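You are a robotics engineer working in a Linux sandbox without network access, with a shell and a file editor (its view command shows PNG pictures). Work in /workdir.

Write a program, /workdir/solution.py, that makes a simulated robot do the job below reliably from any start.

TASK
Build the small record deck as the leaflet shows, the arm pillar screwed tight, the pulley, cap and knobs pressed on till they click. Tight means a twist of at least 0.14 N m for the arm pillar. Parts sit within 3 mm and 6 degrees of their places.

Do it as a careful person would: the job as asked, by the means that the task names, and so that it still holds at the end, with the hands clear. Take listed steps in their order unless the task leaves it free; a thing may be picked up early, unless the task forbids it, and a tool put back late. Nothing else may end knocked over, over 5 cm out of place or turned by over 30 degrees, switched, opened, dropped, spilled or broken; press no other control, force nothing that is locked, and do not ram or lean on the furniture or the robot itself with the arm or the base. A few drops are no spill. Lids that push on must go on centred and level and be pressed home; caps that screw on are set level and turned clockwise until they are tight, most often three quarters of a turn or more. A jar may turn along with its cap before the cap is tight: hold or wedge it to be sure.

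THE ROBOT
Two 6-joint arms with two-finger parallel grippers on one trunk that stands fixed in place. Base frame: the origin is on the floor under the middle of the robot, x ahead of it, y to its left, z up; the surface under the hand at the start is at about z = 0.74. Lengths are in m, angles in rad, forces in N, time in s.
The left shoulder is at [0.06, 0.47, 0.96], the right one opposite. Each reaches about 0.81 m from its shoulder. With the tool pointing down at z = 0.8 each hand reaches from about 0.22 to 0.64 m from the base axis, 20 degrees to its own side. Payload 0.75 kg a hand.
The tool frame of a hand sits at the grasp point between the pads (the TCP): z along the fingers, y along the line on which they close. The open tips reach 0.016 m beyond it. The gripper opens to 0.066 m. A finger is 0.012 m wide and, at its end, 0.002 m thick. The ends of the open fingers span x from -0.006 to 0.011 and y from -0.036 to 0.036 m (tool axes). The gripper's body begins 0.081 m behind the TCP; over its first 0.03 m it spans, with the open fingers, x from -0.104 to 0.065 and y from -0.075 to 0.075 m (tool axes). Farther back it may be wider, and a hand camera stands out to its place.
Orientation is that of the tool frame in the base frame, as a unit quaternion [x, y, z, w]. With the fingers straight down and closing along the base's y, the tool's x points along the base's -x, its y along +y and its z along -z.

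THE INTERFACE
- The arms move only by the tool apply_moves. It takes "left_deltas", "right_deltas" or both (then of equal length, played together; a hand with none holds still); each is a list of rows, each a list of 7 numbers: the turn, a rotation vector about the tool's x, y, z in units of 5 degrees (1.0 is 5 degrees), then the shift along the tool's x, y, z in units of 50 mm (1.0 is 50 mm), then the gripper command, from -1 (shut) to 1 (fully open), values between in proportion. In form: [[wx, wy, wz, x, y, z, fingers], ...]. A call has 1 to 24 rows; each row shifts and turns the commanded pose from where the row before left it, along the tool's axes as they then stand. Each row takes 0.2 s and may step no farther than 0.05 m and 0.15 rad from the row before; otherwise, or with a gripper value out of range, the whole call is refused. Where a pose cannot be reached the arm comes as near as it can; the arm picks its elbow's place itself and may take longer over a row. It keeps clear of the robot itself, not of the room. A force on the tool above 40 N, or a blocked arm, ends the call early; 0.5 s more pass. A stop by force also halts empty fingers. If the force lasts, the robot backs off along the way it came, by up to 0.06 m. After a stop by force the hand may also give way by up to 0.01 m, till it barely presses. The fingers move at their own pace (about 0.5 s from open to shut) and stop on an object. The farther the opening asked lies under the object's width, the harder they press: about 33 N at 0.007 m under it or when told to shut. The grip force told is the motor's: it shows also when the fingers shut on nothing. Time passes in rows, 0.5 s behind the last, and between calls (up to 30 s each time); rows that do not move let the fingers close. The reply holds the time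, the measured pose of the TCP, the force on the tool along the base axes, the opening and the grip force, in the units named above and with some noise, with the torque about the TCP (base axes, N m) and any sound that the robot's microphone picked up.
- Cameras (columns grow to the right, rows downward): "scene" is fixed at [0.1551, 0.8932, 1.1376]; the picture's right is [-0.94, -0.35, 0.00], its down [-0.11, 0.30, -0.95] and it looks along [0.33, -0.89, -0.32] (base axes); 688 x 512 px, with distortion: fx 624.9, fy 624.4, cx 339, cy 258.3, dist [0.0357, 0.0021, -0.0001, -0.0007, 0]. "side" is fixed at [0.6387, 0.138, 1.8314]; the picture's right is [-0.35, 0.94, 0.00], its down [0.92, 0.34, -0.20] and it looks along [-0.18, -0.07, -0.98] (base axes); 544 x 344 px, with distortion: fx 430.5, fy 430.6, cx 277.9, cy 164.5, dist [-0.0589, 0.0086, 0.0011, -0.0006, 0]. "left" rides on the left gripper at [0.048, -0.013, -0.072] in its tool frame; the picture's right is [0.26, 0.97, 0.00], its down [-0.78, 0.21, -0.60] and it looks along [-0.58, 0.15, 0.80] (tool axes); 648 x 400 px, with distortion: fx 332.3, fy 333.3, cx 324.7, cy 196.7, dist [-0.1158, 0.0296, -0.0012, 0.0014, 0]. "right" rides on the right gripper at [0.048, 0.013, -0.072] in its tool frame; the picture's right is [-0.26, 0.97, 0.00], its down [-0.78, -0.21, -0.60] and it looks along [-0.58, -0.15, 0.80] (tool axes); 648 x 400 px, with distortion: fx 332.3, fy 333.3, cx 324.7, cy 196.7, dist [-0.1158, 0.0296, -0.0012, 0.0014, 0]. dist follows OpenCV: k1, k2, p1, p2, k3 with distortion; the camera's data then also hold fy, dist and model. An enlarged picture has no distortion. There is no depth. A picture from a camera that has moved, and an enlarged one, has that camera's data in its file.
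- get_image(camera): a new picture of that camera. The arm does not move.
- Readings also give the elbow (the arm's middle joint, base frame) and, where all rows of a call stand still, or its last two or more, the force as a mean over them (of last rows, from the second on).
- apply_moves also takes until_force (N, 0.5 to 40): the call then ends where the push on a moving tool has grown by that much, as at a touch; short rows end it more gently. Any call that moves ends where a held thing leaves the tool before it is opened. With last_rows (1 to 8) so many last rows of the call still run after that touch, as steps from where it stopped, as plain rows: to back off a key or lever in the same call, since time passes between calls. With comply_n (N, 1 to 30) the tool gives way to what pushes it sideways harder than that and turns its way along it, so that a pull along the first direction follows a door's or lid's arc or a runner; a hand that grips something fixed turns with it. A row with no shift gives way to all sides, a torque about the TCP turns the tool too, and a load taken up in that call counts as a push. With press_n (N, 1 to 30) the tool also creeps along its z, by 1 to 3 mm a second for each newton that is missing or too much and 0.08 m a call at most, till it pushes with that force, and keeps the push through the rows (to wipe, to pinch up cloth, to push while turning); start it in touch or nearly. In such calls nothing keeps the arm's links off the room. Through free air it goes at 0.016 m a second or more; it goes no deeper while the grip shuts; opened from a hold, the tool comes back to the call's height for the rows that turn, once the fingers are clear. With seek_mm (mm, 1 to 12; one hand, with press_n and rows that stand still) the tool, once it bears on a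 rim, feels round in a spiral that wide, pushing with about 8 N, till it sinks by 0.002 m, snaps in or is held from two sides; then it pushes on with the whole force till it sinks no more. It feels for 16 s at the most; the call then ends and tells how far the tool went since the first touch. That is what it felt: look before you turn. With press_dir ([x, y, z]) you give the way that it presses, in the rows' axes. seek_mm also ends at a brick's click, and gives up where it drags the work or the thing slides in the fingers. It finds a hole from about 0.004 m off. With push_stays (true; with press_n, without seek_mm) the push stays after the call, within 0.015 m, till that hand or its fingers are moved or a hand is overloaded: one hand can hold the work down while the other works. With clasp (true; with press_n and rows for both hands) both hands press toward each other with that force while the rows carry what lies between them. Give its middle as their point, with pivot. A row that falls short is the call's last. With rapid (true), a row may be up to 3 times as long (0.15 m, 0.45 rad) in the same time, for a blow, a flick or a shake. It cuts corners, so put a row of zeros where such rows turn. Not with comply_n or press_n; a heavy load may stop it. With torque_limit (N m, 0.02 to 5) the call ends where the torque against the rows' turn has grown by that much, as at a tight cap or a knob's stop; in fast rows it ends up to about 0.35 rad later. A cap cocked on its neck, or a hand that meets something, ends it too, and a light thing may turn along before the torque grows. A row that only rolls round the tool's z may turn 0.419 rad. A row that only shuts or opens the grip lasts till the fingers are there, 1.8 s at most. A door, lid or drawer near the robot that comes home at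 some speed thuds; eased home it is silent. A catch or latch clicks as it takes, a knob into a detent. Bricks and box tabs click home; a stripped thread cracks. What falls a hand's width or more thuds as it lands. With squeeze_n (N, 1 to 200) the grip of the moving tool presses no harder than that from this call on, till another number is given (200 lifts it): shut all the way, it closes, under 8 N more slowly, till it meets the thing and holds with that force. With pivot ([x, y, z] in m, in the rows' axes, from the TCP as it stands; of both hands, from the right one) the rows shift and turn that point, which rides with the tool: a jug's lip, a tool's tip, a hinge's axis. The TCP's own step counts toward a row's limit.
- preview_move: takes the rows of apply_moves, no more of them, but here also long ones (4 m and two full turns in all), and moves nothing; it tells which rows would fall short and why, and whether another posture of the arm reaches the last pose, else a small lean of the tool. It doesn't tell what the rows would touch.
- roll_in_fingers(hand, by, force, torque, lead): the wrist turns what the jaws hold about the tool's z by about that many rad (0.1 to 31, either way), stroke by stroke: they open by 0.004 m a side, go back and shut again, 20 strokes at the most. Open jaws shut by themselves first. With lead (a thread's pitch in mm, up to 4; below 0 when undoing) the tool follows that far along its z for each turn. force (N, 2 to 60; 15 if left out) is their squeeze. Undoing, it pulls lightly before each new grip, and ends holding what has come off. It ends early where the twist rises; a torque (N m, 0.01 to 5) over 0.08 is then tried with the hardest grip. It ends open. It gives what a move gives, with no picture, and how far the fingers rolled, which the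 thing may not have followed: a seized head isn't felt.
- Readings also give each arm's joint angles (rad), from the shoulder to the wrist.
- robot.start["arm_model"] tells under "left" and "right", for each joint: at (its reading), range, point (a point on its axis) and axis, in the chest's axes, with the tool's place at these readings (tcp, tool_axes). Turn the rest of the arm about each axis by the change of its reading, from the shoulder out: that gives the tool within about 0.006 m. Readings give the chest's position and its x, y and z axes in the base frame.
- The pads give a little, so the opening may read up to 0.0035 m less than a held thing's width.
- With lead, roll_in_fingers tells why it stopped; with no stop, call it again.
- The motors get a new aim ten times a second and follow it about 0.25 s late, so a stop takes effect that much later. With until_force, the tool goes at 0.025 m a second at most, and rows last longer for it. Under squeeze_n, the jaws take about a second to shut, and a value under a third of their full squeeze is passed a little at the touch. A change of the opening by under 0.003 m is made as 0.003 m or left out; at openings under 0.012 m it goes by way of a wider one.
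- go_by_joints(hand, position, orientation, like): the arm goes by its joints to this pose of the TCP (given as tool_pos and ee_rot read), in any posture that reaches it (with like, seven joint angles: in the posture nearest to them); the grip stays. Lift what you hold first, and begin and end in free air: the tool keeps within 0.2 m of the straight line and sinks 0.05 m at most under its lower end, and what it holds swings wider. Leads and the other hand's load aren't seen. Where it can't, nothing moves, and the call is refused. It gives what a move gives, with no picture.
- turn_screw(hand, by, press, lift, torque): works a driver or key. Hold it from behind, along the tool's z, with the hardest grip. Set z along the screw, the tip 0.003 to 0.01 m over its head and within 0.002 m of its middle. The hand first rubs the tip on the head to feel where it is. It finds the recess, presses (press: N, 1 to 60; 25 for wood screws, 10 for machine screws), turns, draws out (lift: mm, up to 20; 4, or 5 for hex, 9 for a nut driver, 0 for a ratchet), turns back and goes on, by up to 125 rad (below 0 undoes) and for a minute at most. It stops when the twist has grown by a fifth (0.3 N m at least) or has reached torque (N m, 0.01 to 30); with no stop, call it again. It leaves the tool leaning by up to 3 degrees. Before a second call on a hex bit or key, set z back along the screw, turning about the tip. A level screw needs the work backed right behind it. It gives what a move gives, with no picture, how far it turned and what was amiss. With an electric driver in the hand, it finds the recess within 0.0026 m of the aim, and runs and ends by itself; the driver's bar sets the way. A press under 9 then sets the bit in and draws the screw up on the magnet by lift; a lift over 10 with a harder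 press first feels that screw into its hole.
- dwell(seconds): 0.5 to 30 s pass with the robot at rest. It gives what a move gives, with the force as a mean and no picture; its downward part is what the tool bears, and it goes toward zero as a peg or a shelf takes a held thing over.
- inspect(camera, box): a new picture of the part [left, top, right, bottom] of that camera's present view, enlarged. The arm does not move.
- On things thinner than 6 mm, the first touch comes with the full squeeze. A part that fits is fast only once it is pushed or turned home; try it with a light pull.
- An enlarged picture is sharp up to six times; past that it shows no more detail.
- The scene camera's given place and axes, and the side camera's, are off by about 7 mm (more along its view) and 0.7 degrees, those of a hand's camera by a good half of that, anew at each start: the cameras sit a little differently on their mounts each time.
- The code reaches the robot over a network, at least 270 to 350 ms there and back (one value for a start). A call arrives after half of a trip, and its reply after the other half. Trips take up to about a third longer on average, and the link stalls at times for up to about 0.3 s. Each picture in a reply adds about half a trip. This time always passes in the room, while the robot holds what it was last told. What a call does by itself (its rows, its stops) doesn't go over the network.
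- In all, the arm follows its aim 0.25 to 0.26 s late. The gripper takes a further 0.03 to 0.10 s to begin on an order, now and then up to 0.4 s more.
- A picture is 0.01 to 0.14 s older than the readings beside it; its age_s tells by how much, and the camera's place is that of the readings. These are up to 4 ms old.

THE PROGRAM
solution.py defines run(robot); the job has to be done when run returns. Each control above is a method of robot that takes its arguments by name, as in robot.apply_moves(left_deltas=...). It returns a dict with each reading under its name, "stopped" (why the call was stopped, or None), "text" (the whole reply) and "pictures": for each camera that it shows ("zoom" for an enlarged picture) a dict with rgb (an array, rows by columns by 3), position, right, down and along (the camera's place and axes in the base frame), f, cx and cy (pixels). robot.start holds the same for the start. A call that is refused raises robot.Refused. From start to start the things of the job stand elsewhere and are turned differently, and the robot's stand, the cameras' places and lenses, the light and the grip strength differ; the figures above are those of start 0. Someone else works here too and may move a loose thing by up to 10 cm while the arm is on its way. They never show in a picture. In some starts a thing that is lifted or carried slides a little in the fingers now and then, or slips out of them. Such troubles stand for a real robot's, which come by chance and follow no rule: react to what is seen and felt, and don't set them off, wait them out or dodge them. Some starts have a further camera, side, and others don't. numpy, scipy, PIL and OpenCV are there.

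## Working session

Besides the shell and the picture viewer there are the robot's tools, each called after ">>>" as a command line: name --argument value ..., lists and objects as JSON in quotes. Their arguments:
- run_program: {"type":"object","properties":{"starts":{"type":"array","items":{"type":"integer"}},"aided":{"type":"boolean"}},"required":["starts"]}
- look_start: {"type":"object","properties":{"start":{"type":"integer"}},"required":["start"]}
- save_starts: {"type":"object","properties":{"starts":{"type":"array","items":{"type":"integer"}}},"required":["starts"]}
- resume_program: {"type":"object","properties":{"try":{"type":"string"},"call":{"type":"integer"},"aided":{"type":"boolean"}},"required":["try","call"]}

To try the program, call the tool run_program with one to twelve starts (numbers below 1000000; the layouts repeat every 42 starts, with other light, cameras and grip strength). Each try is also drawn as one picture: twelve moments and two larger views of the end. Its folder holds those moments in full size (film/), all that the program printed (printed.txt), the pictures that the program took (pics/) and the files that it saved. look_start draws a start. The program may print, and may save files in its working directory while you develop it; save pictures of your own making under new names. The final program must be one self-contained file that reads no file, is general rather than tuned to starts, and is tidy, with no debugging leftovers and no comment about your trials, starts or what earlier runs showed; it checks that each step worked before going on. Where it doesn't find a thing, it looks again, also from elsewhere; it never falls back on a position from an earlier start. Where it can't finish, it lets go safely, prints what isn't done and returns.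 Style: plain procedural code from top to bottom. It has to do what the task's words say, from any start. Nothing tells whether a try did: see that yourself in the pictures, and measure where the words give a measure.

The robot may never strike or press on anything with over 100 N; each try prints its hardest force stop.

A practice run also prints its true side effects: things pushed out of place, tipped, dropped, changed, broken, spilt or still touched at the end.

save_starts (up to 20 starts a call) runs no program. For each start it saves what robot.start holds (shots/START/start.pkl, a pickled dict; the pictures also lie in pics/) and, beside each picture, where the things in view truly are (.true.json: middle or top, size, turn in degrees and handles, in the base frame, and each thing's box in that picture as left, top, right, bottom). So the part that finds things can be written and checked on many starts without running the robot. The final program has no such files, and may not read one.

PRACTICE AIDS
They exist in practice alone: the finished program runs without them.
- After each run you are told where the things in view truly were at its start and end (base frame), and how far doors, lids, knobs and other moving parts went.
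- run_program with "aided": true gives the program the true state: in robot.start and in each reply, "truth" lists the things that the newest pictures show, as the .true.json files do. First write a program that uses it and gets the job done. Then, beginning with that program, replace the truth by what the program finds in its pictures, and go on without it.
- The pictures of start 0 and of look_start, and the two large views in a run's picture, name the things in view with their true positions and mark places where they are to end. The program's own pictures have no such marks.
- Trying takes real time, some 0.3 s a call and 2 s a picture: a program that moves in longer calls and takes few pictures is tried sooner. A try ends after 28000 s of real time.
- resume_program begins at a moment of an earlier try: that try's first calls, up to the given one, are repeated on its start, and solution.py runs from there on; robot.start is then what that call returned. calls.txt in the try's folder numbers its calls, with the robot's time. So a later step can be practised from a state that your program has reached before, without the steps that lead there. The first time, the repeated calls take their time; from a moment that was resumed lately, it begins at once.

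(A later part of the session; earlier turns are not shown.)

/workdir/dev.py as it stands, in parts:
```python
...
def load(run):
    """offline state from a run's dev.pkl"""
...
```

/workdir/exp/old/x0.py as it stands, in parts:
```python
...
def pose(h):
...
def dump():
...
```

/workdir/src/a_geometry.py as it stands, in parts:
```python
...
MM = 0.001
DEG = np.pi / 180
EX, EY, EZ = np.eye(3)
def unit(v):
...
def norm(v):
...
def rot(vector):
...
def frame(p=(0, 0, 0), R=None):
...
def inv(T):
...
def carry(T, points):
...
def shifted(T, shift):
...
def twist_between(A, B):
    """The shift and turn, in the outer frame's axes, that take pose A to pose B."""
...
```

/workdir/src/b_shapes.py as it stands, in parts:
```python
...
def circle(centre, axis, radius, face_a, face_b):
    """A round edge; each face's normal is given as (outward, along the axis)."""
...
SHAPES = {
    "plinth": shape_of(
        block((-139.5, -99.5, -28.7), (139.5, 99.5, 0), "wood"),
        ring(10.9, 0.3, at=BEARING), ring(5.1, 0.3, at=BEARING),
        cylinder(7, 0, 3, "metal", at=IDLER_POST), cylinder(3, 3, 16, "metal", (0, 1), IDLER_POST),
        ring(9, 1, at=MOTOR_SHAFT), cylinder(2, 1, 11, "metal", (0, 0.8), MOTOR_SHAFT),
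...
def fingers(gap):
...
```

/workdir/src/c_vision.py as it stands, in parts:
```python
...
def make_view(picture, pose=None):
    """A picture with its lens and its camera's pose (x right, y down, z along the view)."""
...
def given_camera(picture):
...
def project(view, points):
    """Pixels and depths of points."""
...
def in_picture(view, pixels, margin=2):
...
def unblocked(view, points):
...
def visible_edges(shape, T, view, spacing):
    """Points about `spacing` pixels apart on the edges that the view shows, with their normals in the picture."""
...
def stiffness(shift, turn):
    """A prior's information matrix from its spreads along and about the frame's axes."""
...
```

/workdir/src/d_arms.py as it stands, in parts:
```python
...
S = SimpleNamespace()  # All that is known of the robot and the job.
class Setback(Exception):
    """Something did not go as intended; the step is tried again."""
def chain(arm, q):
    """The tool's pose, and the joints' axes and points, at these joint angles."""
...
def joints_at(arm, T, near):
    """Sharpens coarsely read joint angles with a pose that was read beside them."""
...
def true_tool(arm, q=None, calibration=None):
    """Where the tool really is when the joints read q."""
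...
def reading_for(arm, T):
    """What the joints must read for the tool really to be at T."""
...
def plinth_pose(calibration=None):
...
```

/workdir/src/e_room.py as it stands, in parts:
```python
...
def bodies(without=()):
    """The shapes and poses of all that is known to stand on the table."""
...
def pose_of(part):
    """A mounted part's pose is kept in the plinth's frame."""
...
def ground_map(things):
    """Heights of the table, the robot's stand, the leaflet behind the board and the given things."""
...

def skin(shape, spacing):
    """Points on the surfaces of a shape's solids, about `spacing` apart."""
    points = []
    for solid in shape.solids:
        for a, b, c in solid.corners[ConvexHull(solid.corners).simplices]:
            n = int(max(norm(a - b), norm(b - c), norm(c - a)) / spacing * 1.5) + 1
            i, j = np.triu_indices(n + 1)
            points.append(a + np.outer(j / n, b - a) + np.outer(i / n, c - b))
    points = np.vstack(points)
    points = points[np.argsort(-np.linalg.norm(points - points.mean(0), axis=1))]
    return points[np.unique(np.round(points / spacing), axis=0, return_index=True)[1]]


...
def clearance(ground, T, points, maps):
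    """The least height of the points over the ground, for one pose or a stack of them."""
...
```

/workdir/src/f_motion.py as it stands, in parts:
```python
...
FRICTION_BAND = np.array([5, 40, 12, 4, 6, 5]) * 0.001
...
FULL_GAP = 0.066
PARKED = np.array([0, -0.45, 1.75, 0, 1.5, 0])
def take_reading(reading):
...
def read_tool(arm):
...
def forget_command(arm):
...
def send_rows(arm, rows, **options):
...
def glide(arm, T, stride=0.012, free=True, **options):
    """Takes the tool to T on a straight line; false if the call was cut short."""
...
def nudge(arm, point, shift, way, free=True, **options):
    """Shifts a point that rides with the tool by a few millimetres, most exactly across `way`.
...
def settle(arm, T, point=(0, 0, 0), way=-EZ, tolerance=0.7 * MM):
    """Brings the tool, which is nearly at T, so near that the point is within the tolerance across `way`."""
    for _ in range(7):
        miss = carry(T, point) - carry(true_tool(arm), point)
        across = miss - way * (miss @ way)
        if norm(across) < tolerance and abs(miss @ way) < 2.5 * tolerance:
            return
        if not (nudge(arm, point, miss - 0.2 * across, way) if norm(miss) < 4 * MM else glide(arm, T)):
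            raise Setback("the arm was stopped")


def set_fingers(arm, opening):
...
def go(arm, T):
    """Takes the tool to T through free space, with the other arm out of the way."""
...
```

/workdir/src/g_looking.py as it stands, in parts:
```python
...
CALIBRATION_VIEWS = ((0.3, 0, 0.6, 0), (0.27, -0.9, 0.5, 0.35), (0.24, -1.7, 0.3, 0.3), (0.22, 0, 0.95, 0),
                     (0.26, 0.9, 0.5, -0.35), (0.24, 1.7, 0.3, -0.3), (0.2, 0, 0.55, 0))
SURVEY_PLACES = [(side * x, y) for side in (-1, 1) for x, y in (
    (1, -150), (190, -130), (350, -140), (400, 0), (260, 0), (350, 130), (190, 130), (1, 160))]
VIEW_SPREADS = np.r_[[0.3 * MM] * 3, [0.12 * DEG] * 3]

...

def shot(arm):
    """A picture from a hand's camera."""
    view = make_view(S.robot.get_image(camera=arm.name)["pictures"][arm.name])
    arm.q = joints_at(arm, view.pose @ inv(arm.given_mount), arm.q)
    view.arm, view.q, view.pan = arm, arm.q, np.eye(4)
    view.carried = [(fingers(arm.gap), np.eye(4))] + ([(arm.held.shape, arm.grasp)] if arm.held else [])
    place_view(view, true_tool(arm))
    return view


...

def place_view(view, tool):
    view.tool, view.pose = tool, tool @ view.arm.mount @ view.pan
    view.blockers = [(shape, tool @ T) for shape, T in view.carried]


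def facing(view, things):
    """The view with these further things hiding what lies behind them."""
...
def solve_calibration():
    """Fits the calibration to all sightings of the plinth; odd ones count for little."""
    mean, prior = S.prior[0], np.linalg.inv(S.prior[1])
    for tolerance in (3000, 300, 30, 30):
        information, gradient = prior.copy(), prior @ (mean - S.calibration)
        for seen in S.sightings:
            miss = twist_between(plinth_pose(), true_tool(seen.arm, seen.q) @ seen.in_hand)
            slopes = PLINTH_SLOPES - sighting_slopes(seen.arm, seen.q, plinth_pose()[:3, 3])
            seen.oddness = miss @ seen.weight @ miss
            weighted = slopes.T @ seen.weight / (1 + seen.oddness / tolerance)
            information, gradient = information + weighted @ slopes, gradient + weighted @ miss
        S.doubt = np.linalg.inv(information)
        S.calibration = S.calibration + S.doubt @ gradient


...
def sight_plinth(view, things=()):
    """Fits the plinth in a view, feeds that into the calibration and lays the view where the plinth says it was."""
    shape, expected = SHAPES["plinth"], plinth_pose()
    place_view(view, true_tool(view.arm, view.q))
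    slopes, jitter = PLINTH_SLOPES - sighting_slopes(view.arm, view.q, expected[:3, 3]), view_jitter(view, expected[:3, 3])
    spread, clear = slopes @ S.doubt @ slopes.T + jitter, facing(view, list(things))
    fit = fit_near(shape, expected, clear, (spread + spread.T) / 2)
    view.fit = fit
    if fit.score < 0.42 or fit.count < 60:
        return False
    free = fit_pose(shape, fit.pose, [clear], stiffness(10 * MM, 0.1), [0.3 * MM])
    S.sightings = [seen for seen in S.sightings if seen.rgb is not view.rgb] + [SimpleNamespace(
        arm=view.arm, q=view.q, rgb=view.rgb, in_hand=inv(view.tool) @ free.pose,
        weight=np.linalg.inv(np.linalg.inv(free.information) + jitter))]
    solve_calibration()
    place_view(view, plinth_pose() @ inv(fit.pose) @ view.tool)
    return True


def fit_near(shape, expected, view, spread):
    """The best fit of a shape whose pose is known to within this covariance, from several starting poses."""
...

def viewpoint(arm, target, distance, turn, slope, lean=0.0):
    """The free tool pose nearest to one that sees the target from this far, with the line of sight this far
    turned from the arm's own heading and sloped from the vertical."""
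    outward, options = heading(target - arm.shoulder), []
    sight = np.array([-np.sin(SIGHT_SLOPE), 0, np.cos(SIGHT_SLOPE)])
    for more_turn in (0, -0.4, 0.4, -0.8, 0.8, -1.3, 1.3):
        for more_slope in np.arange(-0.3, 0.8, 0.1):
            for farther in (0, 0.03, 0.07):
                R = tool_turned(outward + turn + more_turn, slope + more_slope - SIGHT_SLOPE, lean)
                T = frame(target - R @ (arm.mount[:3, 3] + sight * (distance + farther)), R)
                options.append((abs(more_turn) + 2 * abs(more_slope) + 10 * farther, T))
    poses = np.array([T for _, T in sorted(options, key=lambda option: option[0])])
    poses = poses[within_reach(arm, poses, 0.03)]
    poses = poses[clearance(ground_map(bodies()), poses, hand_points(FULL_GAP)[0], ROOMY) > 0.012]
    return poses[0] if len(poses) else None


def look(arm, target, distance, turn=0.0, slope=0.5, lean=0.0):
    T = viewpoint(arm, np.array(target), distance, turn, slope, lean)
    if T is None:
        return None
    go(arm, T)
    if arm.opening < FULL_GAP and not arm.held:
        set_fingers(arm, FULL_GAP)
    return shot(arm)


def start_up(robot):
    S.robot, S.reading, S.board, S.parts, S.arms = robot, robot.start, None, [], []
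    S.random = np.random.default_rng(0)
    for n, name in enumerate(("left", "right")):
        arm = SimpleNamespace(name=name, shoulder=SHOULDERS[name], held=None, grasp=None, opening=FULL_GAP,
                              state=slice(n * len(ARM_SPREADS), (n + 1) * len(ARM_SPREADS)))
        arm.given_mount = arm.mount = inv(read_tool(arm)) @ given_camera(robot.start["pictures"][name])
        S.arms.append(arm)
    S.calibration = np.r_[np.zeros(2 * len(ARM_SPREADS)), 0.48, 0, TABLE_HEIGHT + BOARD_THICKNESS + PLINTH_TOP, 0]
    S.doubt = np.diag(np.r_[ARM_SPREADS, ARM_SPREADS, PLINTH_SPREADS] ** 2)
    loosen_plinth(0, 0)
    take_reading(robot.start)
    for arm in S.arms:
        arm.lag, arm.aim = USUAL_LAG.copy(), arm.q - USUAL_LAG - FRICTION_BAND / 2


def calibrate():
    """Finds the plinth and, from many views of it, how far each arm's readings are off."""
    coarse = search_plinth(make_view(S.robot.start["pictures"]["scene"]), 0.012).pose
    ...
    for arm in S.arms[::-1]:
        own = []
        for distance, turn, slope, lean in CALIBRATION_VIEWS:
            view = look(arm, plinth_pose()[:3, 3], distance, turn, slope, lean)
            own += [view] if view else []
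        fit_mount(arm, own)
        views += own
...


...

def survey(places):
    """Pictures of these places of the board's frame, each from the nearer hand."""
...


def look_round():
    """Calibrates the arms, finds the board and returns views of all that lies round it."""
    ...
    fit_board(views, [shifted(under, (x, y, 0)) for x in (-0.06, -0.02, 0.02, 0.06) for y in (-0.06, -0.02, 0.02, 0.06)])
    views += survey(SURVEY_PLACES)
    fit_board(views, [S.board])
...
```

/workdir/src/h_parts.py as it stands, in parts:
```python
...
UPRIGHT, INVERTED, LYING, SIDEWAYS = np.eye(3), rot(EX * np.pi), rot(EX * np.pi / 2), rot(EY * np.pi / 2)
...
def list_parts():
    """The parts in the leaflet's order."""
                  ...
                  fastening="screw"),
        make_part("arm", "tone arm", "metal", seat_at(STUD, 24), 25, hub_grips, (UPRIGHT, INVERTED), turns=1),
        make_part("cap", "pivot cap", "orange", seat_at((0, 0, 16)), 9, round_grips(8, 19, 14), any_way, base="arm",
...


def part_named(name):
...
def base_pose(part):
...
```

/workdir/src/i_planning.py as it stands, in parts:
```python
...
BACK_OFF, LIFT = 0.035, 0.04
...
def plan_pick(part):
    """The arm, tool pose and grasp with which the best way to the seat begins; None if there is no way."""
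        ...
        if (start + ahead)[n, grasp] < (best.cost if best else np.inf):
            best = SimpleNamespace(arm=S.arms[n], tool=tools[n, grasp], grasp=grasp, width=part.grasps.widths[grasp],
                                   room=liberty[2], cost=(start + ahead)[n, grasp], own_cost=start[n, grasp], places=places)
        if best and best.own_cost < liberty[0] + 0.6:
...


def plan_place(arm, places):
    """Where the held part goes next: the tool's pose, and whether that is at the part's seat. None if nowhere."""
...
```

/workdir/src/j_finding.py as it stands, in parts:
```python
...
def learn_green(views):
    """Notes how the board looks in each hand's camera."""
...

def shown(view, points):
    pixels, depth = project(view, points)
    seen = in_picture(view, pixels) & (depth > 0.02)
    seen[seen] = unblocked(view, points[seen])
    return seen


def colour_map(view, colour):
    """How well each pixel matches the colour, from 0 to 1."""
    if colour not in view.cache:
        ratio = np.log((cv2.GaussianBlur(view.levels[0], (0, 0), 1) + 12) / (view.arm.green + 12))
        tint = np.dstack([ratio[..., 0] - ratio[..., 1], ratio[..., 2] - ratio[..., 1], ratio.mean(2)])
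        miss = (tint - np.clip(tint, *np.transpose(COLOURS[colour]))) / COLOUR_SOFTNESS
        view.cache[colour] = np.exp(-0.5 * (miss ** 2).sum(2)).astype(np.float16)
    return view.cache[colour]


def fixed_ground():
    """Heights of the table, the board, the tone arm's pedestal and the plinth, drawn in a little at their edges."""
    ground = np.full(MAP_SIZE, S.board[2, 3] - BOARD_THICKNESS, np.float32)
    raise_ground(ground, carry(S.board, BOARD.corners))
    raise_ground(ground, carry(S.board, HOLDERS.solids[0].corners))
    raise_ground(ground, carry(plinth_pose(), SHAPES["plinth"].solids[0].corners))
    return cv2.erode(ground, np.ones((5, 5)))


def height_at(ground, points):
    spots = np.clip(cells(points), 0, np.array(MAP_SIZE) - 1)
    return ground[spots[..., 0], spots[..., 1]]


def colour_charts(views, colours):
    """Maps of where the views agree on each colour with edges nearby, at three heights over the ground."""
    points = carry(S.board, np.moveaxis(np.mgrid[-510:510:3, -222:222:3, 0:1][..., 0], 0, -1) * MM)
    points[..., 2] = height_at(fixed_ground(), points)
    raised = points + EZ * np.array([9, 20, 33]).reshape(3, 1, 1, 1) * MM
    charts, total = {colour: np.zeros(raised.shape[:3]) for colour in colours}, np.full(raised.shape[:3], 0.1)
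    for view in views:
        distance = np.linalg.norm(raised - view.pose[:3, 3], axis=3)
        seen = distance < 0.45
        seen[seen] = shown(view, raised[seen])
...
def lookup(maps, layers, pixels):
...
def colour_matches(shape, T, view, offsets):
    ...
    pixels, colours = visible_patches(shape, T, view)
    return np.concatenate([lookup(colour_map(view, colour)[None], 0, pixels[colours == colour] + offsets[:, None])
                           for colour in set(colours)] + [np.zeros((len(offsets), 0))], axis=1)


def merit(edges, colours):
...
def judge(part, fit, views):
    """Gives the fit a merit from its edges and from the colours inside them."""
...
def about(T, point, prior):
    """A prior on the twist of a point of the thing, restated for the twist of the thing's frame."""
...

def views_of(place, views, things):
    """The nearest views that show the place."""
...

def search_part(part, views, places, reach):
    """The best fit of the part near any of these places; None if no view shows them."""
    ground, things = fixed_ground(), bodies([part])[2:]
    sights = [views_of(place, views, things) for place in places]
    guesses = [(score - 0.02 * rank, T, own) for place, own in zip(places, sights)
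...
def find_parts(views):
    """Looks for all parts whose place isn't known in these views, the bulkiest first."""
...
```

View /workdir/tmp/a.png

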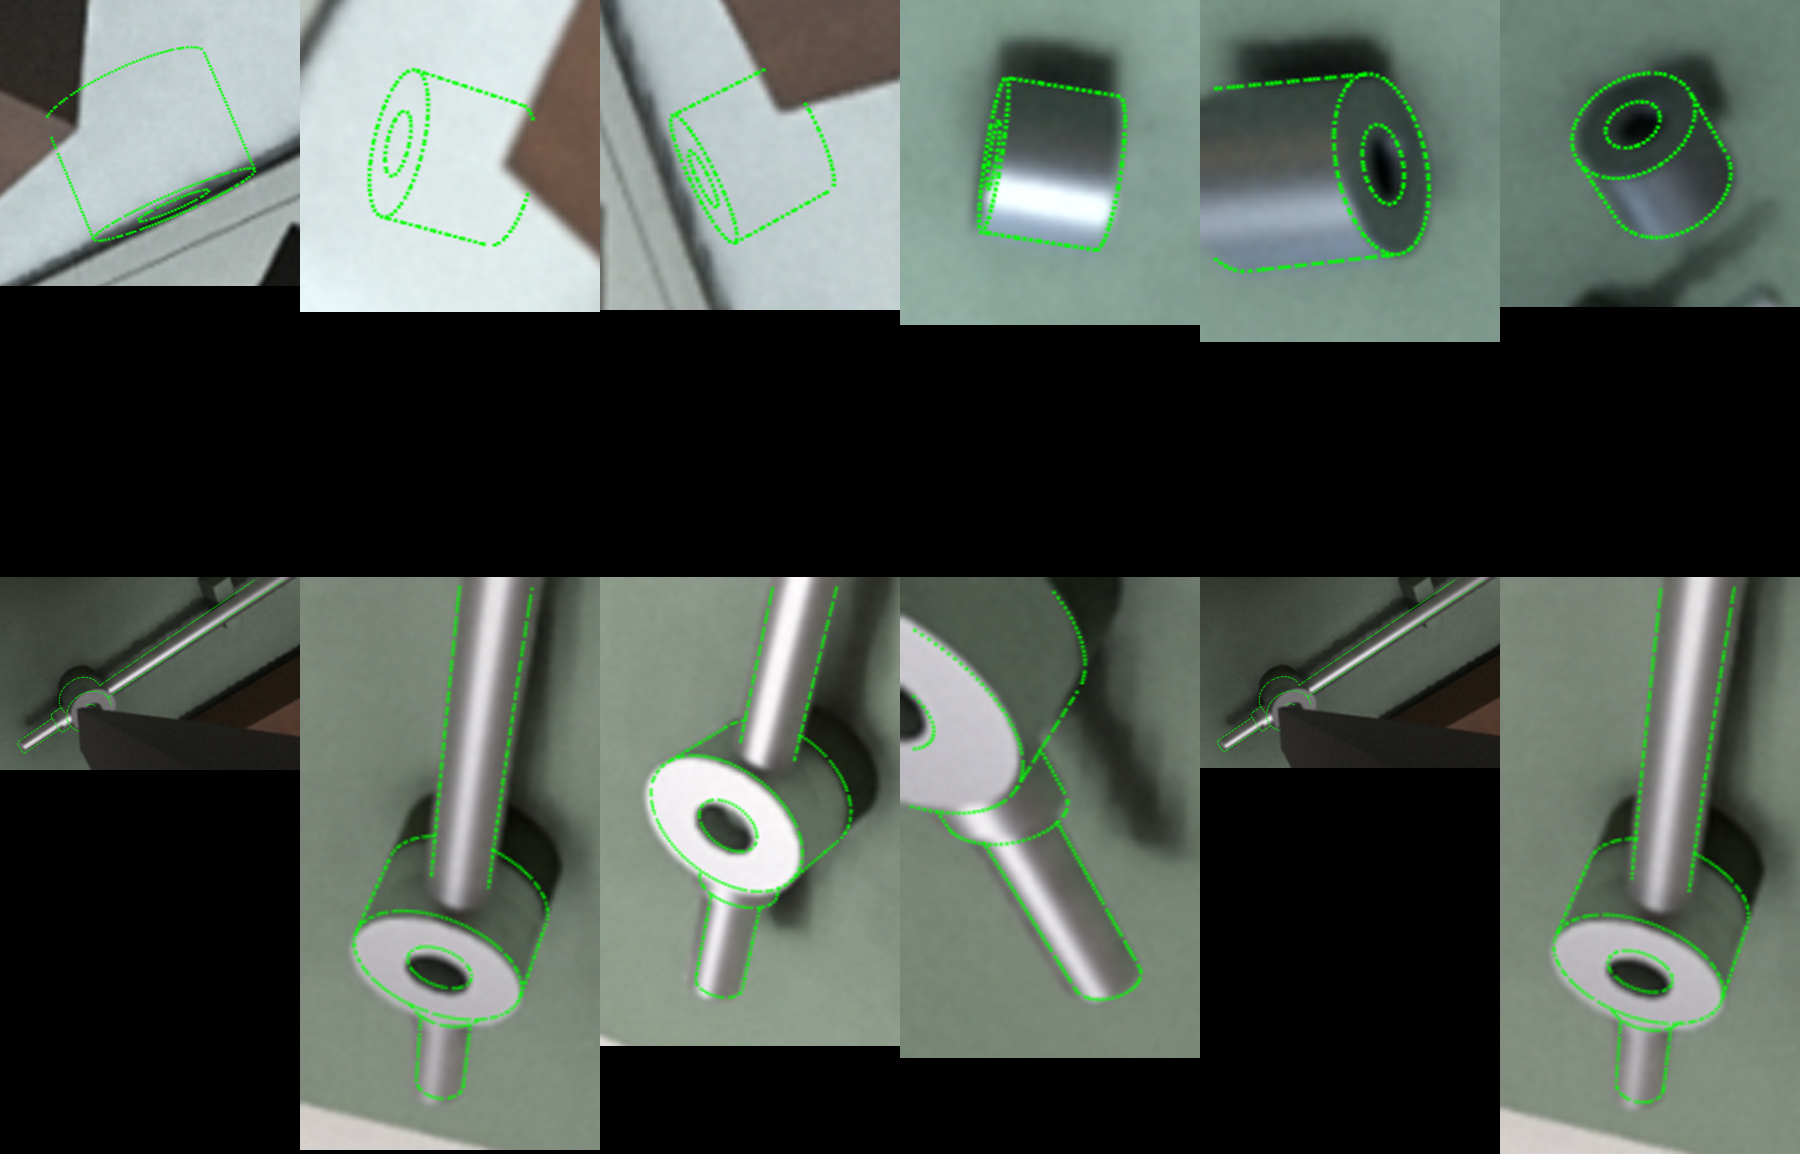

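```bash
cd /workdir; python3 - <<'EOF'
p='/workdir/src/j_finding.py'; s=open(p).read()
s=s.replace('''    counts = np.array([min(fit.count, 120) for fit in fits])
    return merit(counts @ [fit.score for fit in fits] / (counts.sum() + 10), colours.sum() / (colours.size + 1))
''','''    counts = np.array([min(fit.count, 120) for fit in fits])
    edges = np.exp(counts @ np.log([fit.score + 0.01 for fit in fits]) / (counts.sum() + 1e-9))
    return merit(edges * counts.sum() / (counts.sum() + 10), colours.sum() / (colours.size + 1))
''')
s=s.replace('''    return np.concatenate([lookup(colour_map(view, colour)[None], 0, pixels[colours == colour] + offsets[:, None])
                           for colour in set(colours)] + [np.zeros((len(offsets), 0))], axis=1)
''','''    matches = np.zeros((len(offsets), len(pixels)))
    for colour in set(colours):
        matches[:, colours == colour] = lookup(colour_map(view, colour)[None], 0, pixels[colours == colour] + offsets[:, None])
    return np.where(colours == "metal", 0.65 + 0.25 * matches, matches)  # Bare metal mirrors whatever is near.
''')
a=s.index("def views_of("); b=s.index("def search_part(")
s=s[:a]+'''def views_of(place, radius, views, things):
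    """The nearest views that show the place, with only those blockers that may hide something within the radius."""
    found = []
    for view in sorted(views, key=lambda view: norm(view.pose[:3, 3] - place)):
        eye, near = view.pose[:3, 3], []
        for shape, T in view.blockers + things:
            offsets = carry(T, [solid.centre for solid in shape.solids]) - eye
            along = np.clip(offsets @ unit(place - eye), 0, norm(place - eye))
            aside = np.linalg.norm(offsets - np.outer(along, unit(place - eye)), axis=1) - radius * along / norm(place - eye)
            solids = [solid for solid, gap in zip(shape.solids, aside) if gap < solid.bound]
            near += [(SimpleNamespace(solids=solids), T)] if solids else []
        view = SimpleNamespace(**{**vars(view), "blockers": near})
        if len(found) < 5 and shown(view, place + EZ * np.array([[0.012], [0.02]])).any():
            found.append(view)
    return found


'''+s[b:]
s=s.replace("views_of(place, views, things) for","views_of(place, part.radius * 1.5 + reach + 0.02, views, things) for")
open(p,'w').write(s)
p='/workdir/src/h_parts.py'; s=open(p).read()
s=s.replace("hub_grips, (UPRIGHT, INVERTED)","hub_grips, (UPRIGHT,)")
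open(p,'w').write(s)
EOF
sed -i 's/-EZ\*0.012,views/-EZ*0.012,0.1,views/' exp/d7.py
(./py exp/d6.py 2 3 5 6 7 9 > tmp/p0.txt 2>&1 &  ./py exp/d6.py 10 11 13 14 15 16 > tmp/p1.txt 2>&1; wait); cat tmp/p0.txt tmp/p1.txt
```

```text
2 46s pull 0.71 idle 0.69 spin 0.61 plat 0.60 [BAD 7mm 1/0] rest 0.54 pill 0.53 arm 0.62 cap 0.69 head 0.60 coun 0.58 weig 0.76 knob 0.57 [BAD 6mm 35/36] knob 0.56
3 44s pull 0.65 idle 0.62 spin 0.61 plat 0.73 rest 0.48 pill 0.65 arm 0.51 cap 0.69 head 0.63 coun 0.55 weig 0.51 knob 0.45 knob 0.38
5 46s pull 0.66 idle 0.78 spin 0.66 plat 0.70 rest 0.37 pill 0.58 arm 0.55 cap 0.69 head 0.58 coun 0.57 weig 0.61 knob 0.60 knob 0.47
6 46s pull 0.58 idle 0.74 spin 0.61 plat 0.70 rest 0.42 pill 0.47 arm 0.45 cap 0.49 head 0.41 coun 0.43 weig 0.54 knob 0.47 knob 0.45
7 43s pull 0.52 idle 0.72 spin 0.57 plat 0.63 rest 0.45 pill 0.50 arm 0.54 cap 0.64 head 0.50 coun 0.36 weig 0.57 knob 0.36 knob 0.30
9 44s pull 0.47 idle 0.54 spin 0.52 plat 0.70 rest 0.50 pill 0.62 arm 0.57 cap 0.75 head 0.61 coun 0.53 weig 0.67 knob 0.50 knob 0.45
10 46s pull 0.48 idle 0.73 spin 0.57 plat 0.72 rest 0.44 pill 0.36 arm 0.52 cap 0.39 head 0.41 coun 0.46 weig 0.49 knob 0.37 knob 0.32
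11 44s pull 0.62 idle 0.74 spin 0.65 plat 0.72 rest 0.46 pill 0.65 arm 0.58 cap 0.66 head 0.54 coun 0.64 weig 0.75 knob 0.35 knob 0.34
13 45s pull 0.61 idle 0.51 spin 0.44 plat 0.70 rest 0.47 pill 0.54 arm 0.54 cap 0.60 head 0.44 coun 0.42 weig 0.60 knob 0.54 knob 0.43
14 43s pull 0.51 idle 0.71 spin 0.64 plat 0.69 rest 0.41 pill 0.41 [BAD 24mm 90/90] arm 0.48 cap 0.53 head 0.58 coun 0.40 weig 0.47 knob 0.42 knob 0.27
15 43s pull 0.58 idle 0.74 spin 0.66 plat 0.69 rest 0.51 pill 0.58 arm 0.60 cap 0.65 head 0.59 coun 0.56 weig 0.64 knob 0.75 knob 0.45
16 44s pull 0.69 idle 0.63 spin 0.61 plat 0.73 rest 0.45 pill 0.59 arm 0.51 cap 0.54 head 0.63 coun 0.49 weig 0.65 knob 0.41 knob 0.32
```

```bash
cd /workdir; python3 - <<'EOF'
p='/workdir/src/g_looking.py'; s=open(p).read()
a=s.index("def shot(arm):"); b=s.index("def place_view(")
s=s[:a]+'''def outlook(arm, tool):
    """What the hand's camera would have before it with the tool at this pose."""
    view = SimpleNamespace(**vars(arm.lens), arm=arm, pan=np.eye(4), carried=[(fingers(arm.gap), np.eye(4))])
    view.carried += [(arm.held.shape, arm.grasp)] if arm.held else []
    place_view(view, tool)
    return view


def shot(arm, points=None):
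    """A picture from a hand's camera: its whole view, or an enlarged part round these points."""
    view = outlook(arm, true_tool(arm))
    if points is None:
        picture = S.robot.get_image(camera=arm.name)["pictures"][arm.name]
        arm.q = joints_at(arm, given_camera(picture) @ inv(arm.given_mount), arm.q)
    else:
        pixels, size = project(view, points)[0], np.array(view.rgb.shape[1::-1])
        half = size / 2 * np.clip((np.ptp(pixels, axis=0) / size).max() * 1.1 + 0.03, 0.25, 0.95)
        middle = np.clip((pixels.min(0) + pixels.max(0)) / 2, half, size - half)
        box = [int(value) for value in np.r_[middle - half, middle + half]]
        picture = S.robot.inspect(camera=arm.name, box=box)["pictures"]["zoom"]
        camera = chain(arm, arm.q)[0] @ arm.given_mount
        arm.q = joints_at(arm, frame(picture["position"], camera[:3, :3]) @ inv(arm.given_mount), arm.q)
        view.pan = frame(R=(inv(chain(arm, arm.q)[0] @ arm.given_mount) @ given_camera(picture))[:3, :3])
    view = SimpleNamespace(**{**vars(view), **vars(make_view(picture)), "q": arm.q})
    place_view(view, true_tool(arm))
    return view


'''+s[b:]
s=s.replace("SimpleNamespace(**vars(arm.lens), arm=arm,","SimpleNamespace(**vars(arm.lens), arm=arm,")
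s=s.replace('''SURVEY_PLACES = [(side * x, y) for side in (-1, 1) for x, y in (
    (1, -150), (190, -130), (350, -140), (400, 0), (260, 0), (350, 130), (190, 130), (1, 160))]
''','')
s=s.replace("def viewpoint(arm, target, distance, turn, slope, lean=0.0):","def viewpoint(arm, ground, target, distance, turn, slope, lean=0.0):")
s=s.replace("clearance(ground_map(bodies()), poses,","clearance(ground, poses,")
a=s.index("def look(arm"); b=s.index("def start_up(")
s=s[:a]+'''def look_from(arm, T, points=None):
    arm.opening = FULL_GAP
    go(arm, T)
    return shot(arm, points)


'''+s[b:]
s=s.replace('''        arm.given_mount = arm.mount = inv(read_tool(arm)) @ given_camera(robot.start["pictures"][name])
''','''        arm.lens = make_view(robot.start["pictures"][name])
        arm.given_mount = arm.mount = inv(read_tool(arm)) @ arm.lens.pose
''')
s=s.replace('''        own = []
        for distance, turn, slope, lean in CALIBRATION_VIEWS:
            view = look(arm, plinth_pose()[:3, 3], distance, turn, slope, lean)
            own += [view] if view else []
''','''        poses = [viewpoint(arm, ground_map(bodies()), plinth_pose()[:3, 3], *way) for way in CALIBRATION_VIEWS]
        own = [look_from(arm, T) for T in poses if T is not None]
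''')
a=s.index("def survey(places)"); b=s.index("def look_round(")
s=s[:a]+'''def shown(view, points):
    pixels, depth = project(view, points)
    seen = in_picture(view, pixels) & (depth > 0.02)
    seen[seen] = unblocked(view, points[seen])
    return seen


def survey(points, earlier=()):
    """Takes pictures till, with the earlier ones, they show each of these points from near and from several sides."""
    ground, things, options = ground_map(bodies()), bodies()[2:], []

    def covered(view):
        pixels = project(view, points)[0]
        return shown(facing(view, things), points) & in_picture(view, pixels, 30) & (
            np.linalg.norm(points - view.pose[:3, 3], axis=1) < 0.34)

    for target in points[np.unique(np.round(points[:, :2] / 0.09), axis=0, return_index=True)[1]]:
        for arm in S.arms:
            for turn in (-0.8, 0, 0.8) if norm((target - arm.shoulder)[:2]) < 0.72 else ():
                T = viewpoint(arm, ground, target, 0.23, turn + S.random.uniform(-0.2, 0.2), 0.4)
                options += [] if T is None else [(arm, T, covered(outlook(arm, T)))]
    counts, chosen = sum((covered(view) for view in earlier), np.zeros(len(points))), []
    while options:
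        gains = [(0.3 ** counts)[seen & (counts < 3)].sum() for _, _, seen in options]
        if max(gains) < min(3.0, 0.03 * len(points)):
            break
        chosen.append(options.pop(int(np.argmax(gains))))
        counts += chosen[-1][2]
    views = []
    for arm in sorted(S.arms, key=lambda arm: -np.abs(arm.q - PARKED).max()):
        poses = [T for own, T, _ in chosen if own is arm]
        while poses:
            nearest = np.argmin([np.abs((reading_for(arm, T) - arm.q) * (4, 3, 3, 1, 1, 1)).max() for T in poses])
            views.append(look_from(arm, poses.pop(nearest)))
            sight_plinth(views[-1], things[1:])
    return views


def table_points(middle=None, radius=0.0):
    """Points a little above the ground, on and round the board: all of them, or those near a place."""
    points = carry(S.board, np.mgrid[-450:451:20, -190:191:20, 0:1].reshape(3, -1).T * MM)
    points[:, 2] = height_at(fixed_ground(), points) + 8 * MM
    return points if middle is None else points[np.linalg.norm((points - middle)[:, :2], axis=1) < radius]


'''+s[b:]
s=s.replace("views += survey(SURVEY_PLACES)","views += survey(table_points(), views)")
s=s.replace("    view.fit = fit\n","").replace("            seen.oddness = miss @ seen.weight @ miss\n","").replace("(1 + seen.oddness / tolerance)","(1 + miss @ seen.weight @ miss / tolerance)")
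open(p,'w').write(s)

p='/workdir/src/j_finding.py'; s=open(p).read()
a=s.index("def shown("); b=s.index("def colour_map(")
s=s[:a]+s[b:]
a=s.index("def fixed_ground("); b=s.index("def colour_charts(")
fg=s[a:b]; s=s[:a]+s[b:]
open(p,'w').write(s)
p='/workdir/src/e_room.py'; s=open(p).read()
s=s.replace("def skin(",fg+"def skin(")
open(p,'w').write(s)
EOF
cat > src/k_handling.py <<'EOF'


# ---------------------------------------------------------------- measuring a part from near

GOOD_MERIT = 0.24


def box_round(part, pose, margin):
    return (carry(pose, part.shape.corners)[:, None] + margin * np.r_[np.eye(3), -np.eye(3)]).reshape(-1, 3)


def spread_of(part, pose, shift, turn):
    """The covariance of a twist of the part's pose, from the spreads of its core along and about the axes."""
    return np.linalg.inv(about(pose, part.core.centre, stiffness(shift, turn)))


def examine(part):
    """Looks at a loose part from near and from two sides and fits it afresh; false if it isn't there."""
    place, ground, views = carry(part.pose, part.middle), ground_map(bodies()), []
    arm = min(S.arms, key=lambda arm: norm(place - arm.shoulder))
    for turn in (-0.7, 0.7):
        T = viewpoint(arm, ground, place, 0.14 + part.radius, turn + S.random.uniform(-0.25, 0.25), 0.55)
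        views += [] if T is None else [look_from(arm, T, box_round(part, part.pose, 0.015))]
    foot = carry(part.pose, part.core.centre) - EZ * 0.012
    fit = search_part(part, views, [foot], 10 * MM)
    note('examine', part, fit, views)
    part.pose = fit.pose if fit and fit.merit > GOOD_MERIT else None
    return part.pose is not None


def measure(part, expected, view, spread):
    """The part's pose as this view shows it, or None if it isn't near the expected one."""
    fit = fit_near(part.shape, expected, view, (spread + spread.T) / 2)
    fit.merit = judge(part, fit.pose, [view])
    note('measure', part, fit, [view], expected)
    return fit.pose if fit.merit > GOOD_MERIT else None


def measure_grasp(arm, view, loose=1.0):
    """Fits the held part between the fingers, which keep it centred and square but let it slide and turn."""
    part, axes = arm.held, view.tool[:3, :3]
    expected, turned = view.tool @ arm.grasp, np.kron(np.eye(2), axes)
    spread = turned @ np.diag(np.r_[np.array([2, 0.4, 2]) * MM, np.array([1.2, 5, 1.2]) * DEG] ** 2) @ turned.T
    if part.name == "arm":
        spread[3:, 3:] += np.outer(expected[:3, 2], expected[:3, 2]) * (5 * DEG) ** 2
    spread = np.linalg.inv(about(expected, inv(arm.grasp)[:3, 3], np.linalg.inv(spread * loose ** 2)))
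    bare = SimpleNamespace(**{**vars(view), "blockers": view.blockers[:1]})
    pose = measure(part, expected, bare, spread)
    if pose is not None:
        arm.grasp = inv(view.tool) @ pose
    return pose is not None


def check_grasp(arm, loose=1.0):
    """Makes sure that the part is still in the hand, and finds how it sits there."""
    if abs(arm.gap + 1.5 * MM - arm.width) > 5 * MM:
        raise Setback("it is not between the fingers")
    view = shot(arm, box_round(arm.held, true_tool(arm) @ arm.grasp, 4 * MM * loose))
    if not (measure_grasp(arm, view, loose) or measure_grasp(arm, view, 3 * loose)):
        raise Setback("it is not seen between the fingers")


# ---------------------------------------------------------------- picking up and putting down

def backed(T, distance):
    return shifted(T, -distance * T[:3, 2])


def must(done):
    if not done:
        raise Setback("the arm was stopped")


def pick_up(part, move):
    arm = move.arm
    arm.opening = min(FULL_GAP, move.width + move.room)
    go(arm, backed(move.tool, BACK_OFF))
    view = facing(shot(arm, box_round(part, part.pose, 8 * MM)), bodies([part])[2:])
    pose = measure(part, part.pose, view, spread_of(part, part.pose, np.array([2.5, 2.5, 1.2]) * MM, 0.03))
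    if pose is None:
        part.pose = None
        raise Setback("it is no longer where it was")
    tool, part.pose = pose @ inv(part.pose) @ move.tool, pose
    for left in (0.014, 0):
        must(glide(arm, backed(tool, left)))
        settle(arm, backed(tool, left), way=tool[:3, 2], tolerance=1 * MM)
    seen, meant = inv(true_tool(arm)) @ pose, move.part_in_hand
    middle = inv(meant)[:3, 3] + inv(meant)[:3, :3] @ PAD_POINTS[1]
    set_fingers(arm, 0)
    arm.held, arm.width, part.pose = part, move.width, None
    arm.grasp = shifted(meant, (carry(seen, middle) - PAD_POINTS[1]) * (1, 0, 1))
    note('closed', part, None, [], arm.gap)
    must(glide(arm, shifted(true_tool(arm), EZ * (0.018 if part.name != "arm" else 0.025)), stride=0.008))
    check_grasp(arm)


def let_go(arm):
    """Opens the fingers and draws them back."""
    set_fingers(arm, arm.width + FINGER_ROOM)
    arm.held = None
    forget_command_keeping_aim(arm)
    glide(arm, backed(true_tool(arm), BACK_OFF), stride=0.008)


def forget_command_keeping_aim(arm):
    arm.lag = np.clip(arm.lag, arm.q - arm.aim - FRICTION_BAND, arm.q - arm.aim)


def put_down(arm, tool):
    part, pose = arm.held, tool @ arm.grasp
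    go(arm, shifted(tool, EZ * 0.025))
    check_grasp(arm)
    tool = pose @ inv(arm.grasp)
    must(glide(arm, shifted(tool, EZ * 0.005), stride=0.008))
    settle(arm, shifted(tool, EZ * 0.005), tolerance=1.5 * MM)
    for _ in range(2):
        must(nudge(arm, np.zeros(3), shifted(tool, -EZ * 0.002)[:3, 3] - true_tool(arm)[:3, 3], -EZ, free=False))
    note('down', part, None, [], true_tool(arm)[:3, 3] - tool[:3, 3])
    part.pose = pose
    let_go(arm)


# ---------------------------------------------------------------- mounting

def measure_base(part, view):
    """Where the part's base stands as seen from the hand, in the frame in which the hand's pose is reckoned."""
    tool, others = view.tool, [other for other in S.parts if other.mounted]
    found = sight_plinth(view, [(other.shape, pose_of(other)) for other in others])
    if part.base is None:
        if not found:
            raise Setback("the plinth is not where it was")
        return true_tool(view.arm, view.q) @ inv(view.tool) @ plinth_pose()
    base = part_named(part.base)
    expected = pose_of(base)
    spread = spread_of(base, expected, (0.7 if found else 1.5) * MM, np.array([0.6, 0.6, 1.2]) * DEG)
    pose = measure(base, expected, facing(view, bodies([base])[2:]), spread)
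    if pose is None:
        raise Setback("the %s is not where it was" % base.label)
    return true_tool(view.arm, view.q) @ inv(view.tool) @ pose


def seat_tool(arm, base, near):
    """The tool's pose with the held part in its seat on this base, turned as it suits the pose `near` best."""
    part = arm.held
    seats = base @ part.seat
    if part.round:
        spins = np.array([frame(R=rot(EZ * angle)) for angle in np.arange(-0.1, 0.1, 0.004)])
        seats = (seats @ part.symmetries[:, None] @ spins).reshape(-1, 4, 4)
    else:
        seats = seats @ part.symmetries
    tools = seats @ inv(arm.grasp)
    return tools[(tools[:, :3, :3] * near[:3, :3]).sum((1, 2)).argmax()]


def line_up(arm, tool):
    """Brings the held part to just before its seat; returns the tool's pose at the seat and the way in."""
    part = arm.held
    way = base_pose(part)[:3, :3] @ part.way
    go(arm, shifted(tool, -way * (part.depth + 0.008) + EZ * 0.012))
    for gap in (0.006, 0.0025):
        check_grasp(arm)
        base = measure_base(part, shot(arm))
        tool, way = seat_tool(arm, base, tool), base[:3, :3] @ part.way
        before = shifted(tool, -way * (part.depth + gap))
        if gap > 0.005 or norm(twist_between(true_tool(arm), before)[3:]) > 1.5 * DEG:
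            must(glide(arm, before, stride=0.006))
        settle(arm, before, mouth_in_hand(arm), way, tolerance=0.6 * MM if gap < 0.005 else 1.5 * MM)
    return tool, way


def mouth_in_hand(arm):
    part = arm.held
    mouths = carry(arm.grasp, np.array([part.mouth] + [2 * part.middle - part.mouth] * part.two_faced))
    way = true_tool(arm)[:3, :3].T @ base_pose(part)[:3, :3] @ part.way
    return mouths[(mouths @ way).argmax()]


def way_left(arm, tool, way):
    mouth = mouth_in_hand(arm)
    return float((carry(tool, mouth) - carry(true_tool(arm), mouth)) @ way)


def slide_in(arm, tool, way, aside=np.zeros(3)):
    """Slides the part toward its seat in short steps; returns how far short of it it has come to rest."""
    mouth = mouth_in_hand(arm)
    for aim in np.r_[np.arange(arm.held.depth - 1 * MM, 0, -3.5 * MM), -2 * MM]:
        miss = carry(tool, mouth) + aside - way * aim - carry(true_tool(arm), mouth)
        must(nudge(arm, mouth, miss, way, free=False))
        left = way_left(arm, tool, way)
        note('slide', arm.held, None, [], np.r_[aim, left, (carry(true_tool(arm), mouth) - carry(tool, mouth))] * 1000)
        if left - aim > 4 * MM:
            break
    return left
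EOF
python3 - <<'EOF'
p='/workdir/src/i_planning.py'; s=open(p).read()
s=s.replace('''            best = SimpleNamespace(arm=S.arms[n], tool=tools[n, grasp], grasp=grasp, width=part.grasps.widths[grasp],
''','''            held = inv(tools[n, grasp] @ inv(liberty[1])) @ part.pose
            best = SimpleNamespace(arm=S.arms[n], tool=tools[n, grasp], grasp=grasp, part_in_hand=held, width=part.grasps.widths[grasp],
''')
open(p,'w').write(s)
EOF
cat > src/y_dev.py <<'EOF'


# ================================================================ development hooks
import pickle, time, traceback, os
np.set_printoptions(precision=2,suppress=True,linewidth=220)
U6=np.r_[[1000]*3,[57.3]*3]
DEV=SimpleNamespace(views=[],calls=[],n=0,k=0,last_truth=None,log=None,t0=time.time())
class Spy:
    def __init__(s,r): s.r=r; s.start=r.start; s.Refused=r.Refused
    def __getattr__(s,name):
        def call(**k):
            DEV.n+=1; r=getattr(s.r,name)(**k)
            DEV.calls.append((name,k,{a:b for a,b in r.items() if a!='pictures'}))
            if r.get('truth'): DEV.last_truth=r['truth']
            extra=[l for l in r.get('text','').split('\n') if l and not l.startswith(('left_','right_','t:','chest'))]
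            if name not in('get_image','inspect') and (r.get('stopped') or any(w in r['text'] for w in('sound','click','thud','reach','crack'))): log('  !',name,r.get('stopped'),' | '.join(extra)[:300])
            return r
        return call
def log(*a):
    if DEV.log is None: DEV.log=open('log.txt','w')
    print('%4d %4.0f'%(DEV.n,time.time()-DEV.t0),*a,file=DEV.log,flush=True)
def dev_draw(view,items,scale=1):
    img=np.ascontiguousarray(view.rgb[:,:,::-1])
    for k,(shape,T) in enumerate(items):
        e,px,n,d=visible_edges(shape,T,view,7)
        for p in px: cv2.circle(img,(int(p[0]*16),int(p[1]*16)),14,[(0,255,0),(255,0,255),(0,255,255),(255,255,0)][k%4],-1,cv2.LINE_AA,4)
    return img
def dev_pack(v):
    d={k:x for k,x in vars(v).items() if k not in('levels','cache','arm','blockers','carried','rgb')}
    d['png']=cv2.imencode('.png',v.rgb)[1]; d['arm']=v.arm.name; d['gap']=v.arm.gap
    return d
def note(what,part,fit,views,more=None):
    DEV.k+=1; s=''
    if fit is not None:
        s='merit %.2f edge %.2f n %d'%(getattr(fit,'merit',0),fit.score,fit.count)
        if what=='measure' or what=='plinth': s+=' moved %s'%(twist_between(more,fit.pose)*U6); more=None
        else: s+=' at %s axis %s'%(carry(fit.pose,part.middle)*1000,fit.pose[:3,2])
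    name=part.name if part else 'plinth'
    for i,v in enumerate(views):
        os.makedirs('n',exist_ok=True)
        cv2.imwrite('n/%03d_%s_%s%d.jpg'%(DEV.k,what,name,i),dev_draw(v,[(SHAPES[name],fit.pose)] if fit else []))
    if views: pickle.dump(dict(views=[dict(dev_pack(v),blockers=v.blockers) for v in views],pose=fit and fit.pose,name=name,green=views[0].arm.__dict__.get('green')),open('n/%03d.pkl'%DEV.k,'wb'))
    log('#%d'%DEV.k,what,name,s,'' if more is None else more)
def dev_dump(**more):
    pickle.dump(dict(views=[dev_pack(v) for v in DEV.views],calls=DEV.calls,cal=S.calibration,doubt=S.doubt,
        mounts={a.name:(a.mount,a.given_mount) for a in S.arms},**more),open('dev.pkl','wb'))
def checkpoint(tag):
    robot=S.robot; S.robot=None; reading=S.reading; S.reading={k:v for k,v in reading.items() if k!='pictures'}
    for seen in S.sightings: seen.rgb=None
    pickle.dump((vars(S),DEV.n),open('ck_%s.pkl'%tag,'wb')); S.robot=robot; log('CHECKPOINT',tag,DEV.n)
def restore(robot,path):
    d,DEV.n=pickle.load(open(path,'rb')); vars(S).update(d); S.robot=robot
    old=S.parts; S.parts=list_parts()
    for a,b in zip(old,S.parts):
        b.pose,b.mounted=a.pose,a.mounted
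        for arm in S.arms:
            if arm.held is a: arm.held=b
    if 'left_tool_pos' in robot.start: take_reading(robot.start)
def true_of(label):
    return [t for t in (DEV.last_truth or []) if label.split()[-1] in t['name']]
EOF
cat > exp/run_a.py <<'EOF'
def run(robot):
    robot=Spy(robot); start_up(robot)
    try:
        DEV.views+=look_round(); log('survey',len(DEV.views))
        learn_green(DEV.views); S.parts=list_parts(); find_parts(DEV.views)
        for p in S.parts: log(p.name,'%.2f'%p.fit.merit,p.pose is not None and carry(p.pose,p.middle)*1000)
        take_reading(robot.dwell(seconds=0.5)); checkpoint('found')
        part=S.parts[0]
        examine(part); move=plan_pick(part); pick_up(part,move); tool,final=plan_place(move.arm,move.places); arm=move.arm
        tool,way=line_up(arm,tool); checkpoint('lined')
        left=slide_in(arm,tool,way); checkpoint('slid')
        note('after',part,None,[shot(arm)])
        r=send_rows(arm,np.zeros((10,6)),press_n=20,press_dir=[float(v) for v in true_tool(arm)[:3,:3].T@way]); log(r['text']); log(way_left(arm,tool,way)*1000)
        forget_command(arm); let_go(arm); note('after',part,None,[shot(arm)])
    except Exception: log(traceback.format_exc())
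    dev_dump(board=S.board)
EOF
./mk exp/run_a.py
```

```text
1842 solution.py
```

>>> run_program --starts '[2]' --aided true

```text
start 2: the program ran to its end; ended at 275 s after 115 calls; force stops 0; side effects: none; picture: runs/013_start2/film.png
truly, at the start (base frame, m): deck plinth middle [0.394, -0.169, 0.776], turned -89.0 degrees; idler wheel middle [0.298, 0.26, 0.753], turned -125.0 degrees; platter spindle middle [0.416, 0.086, 0.785], turned 61.0 degrees; deck platter middle [0.449, 0.242, 0.767], turned -102.0 degrees; record weight middle [0.581, -0.352, 0.758], turned -27.0 degrees; arm rest middle [0.38, -0.475, 0.776], turned -90.0 degrees; tone arm middle [0.463, -0.335, 0.77], turned -90.0 degrees; counterweight middle [0.5, -0.478, 0.762], turned 101.0 degrees; headshell middle [0.441, -0.375, 0.76], turned -21.0 degrees; motor pulley middle [0.294, 0.024, 0.757], turned -70.0 degrees; arm pillar middle [0.431, -0.48, 0.763], turned 81.0 degrees; pivot cap middle [0.481, -0.404, 0.757], turned 40.0 degrees; deck knob middle [0.596, -0.455, 0.752], turned 70.0 degrees; deck knob middle [0.324, -0.465, 0.758], turned -76.0 degrees; record deck parts board middle [0.425, -0.14, 0.756], turned -90.0 degrees; record deck leaflet middle [0.764, -0.088, 0.873], turned -88.0 degrees
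truly, at the end (base frame, m): deck plinth middle [0.394, -0.169, 0.776], turned -89.0 degrees; idler wheel middle [0.298, 0.26, 0.753], turned -125.0 degrees; platter spindle middle [0.416, 0.086, 0.785], turned 61.0 degrees; deck platter middle [0.449, 0.242, 0.767], turned -102.0 degrees; record weight middle [0.581, -0.352, 0.758], turned -27.0 degrees; arm rest middle [0.38, -0.475, 0.776], turned -90.0 degrees; tone arm middle [0.463, -0.335, 0.77], turned -90.0 degrees; counterweight middle [0.5, -0.478, 0.762], turned 101.0 degrees; headshell middle [0.441, -0.375, 0.76], turned -21.0 degrees; motor pulley middle [0.415, -0.093, 0.796], turned -58.0 degrees; arm pillar middle [0.434, -0.48, 0.763], turned -7.0 degrees; pivot cap middle [0.481, -0.404, 0.757], turned 40.0 degrees; deck knob middle [0.596, -0.455, 0.752], turned 70.0 degrees; deck knob middle [0.324, -0.465, 0.758], turned -76.0 degrees; record deck parts board middle [0.425, -0.14, 0.756], turned -90.0 degrees; record deck leaflet middle [0.764, -0.088, 0.873], turned -88.0 degrees
```

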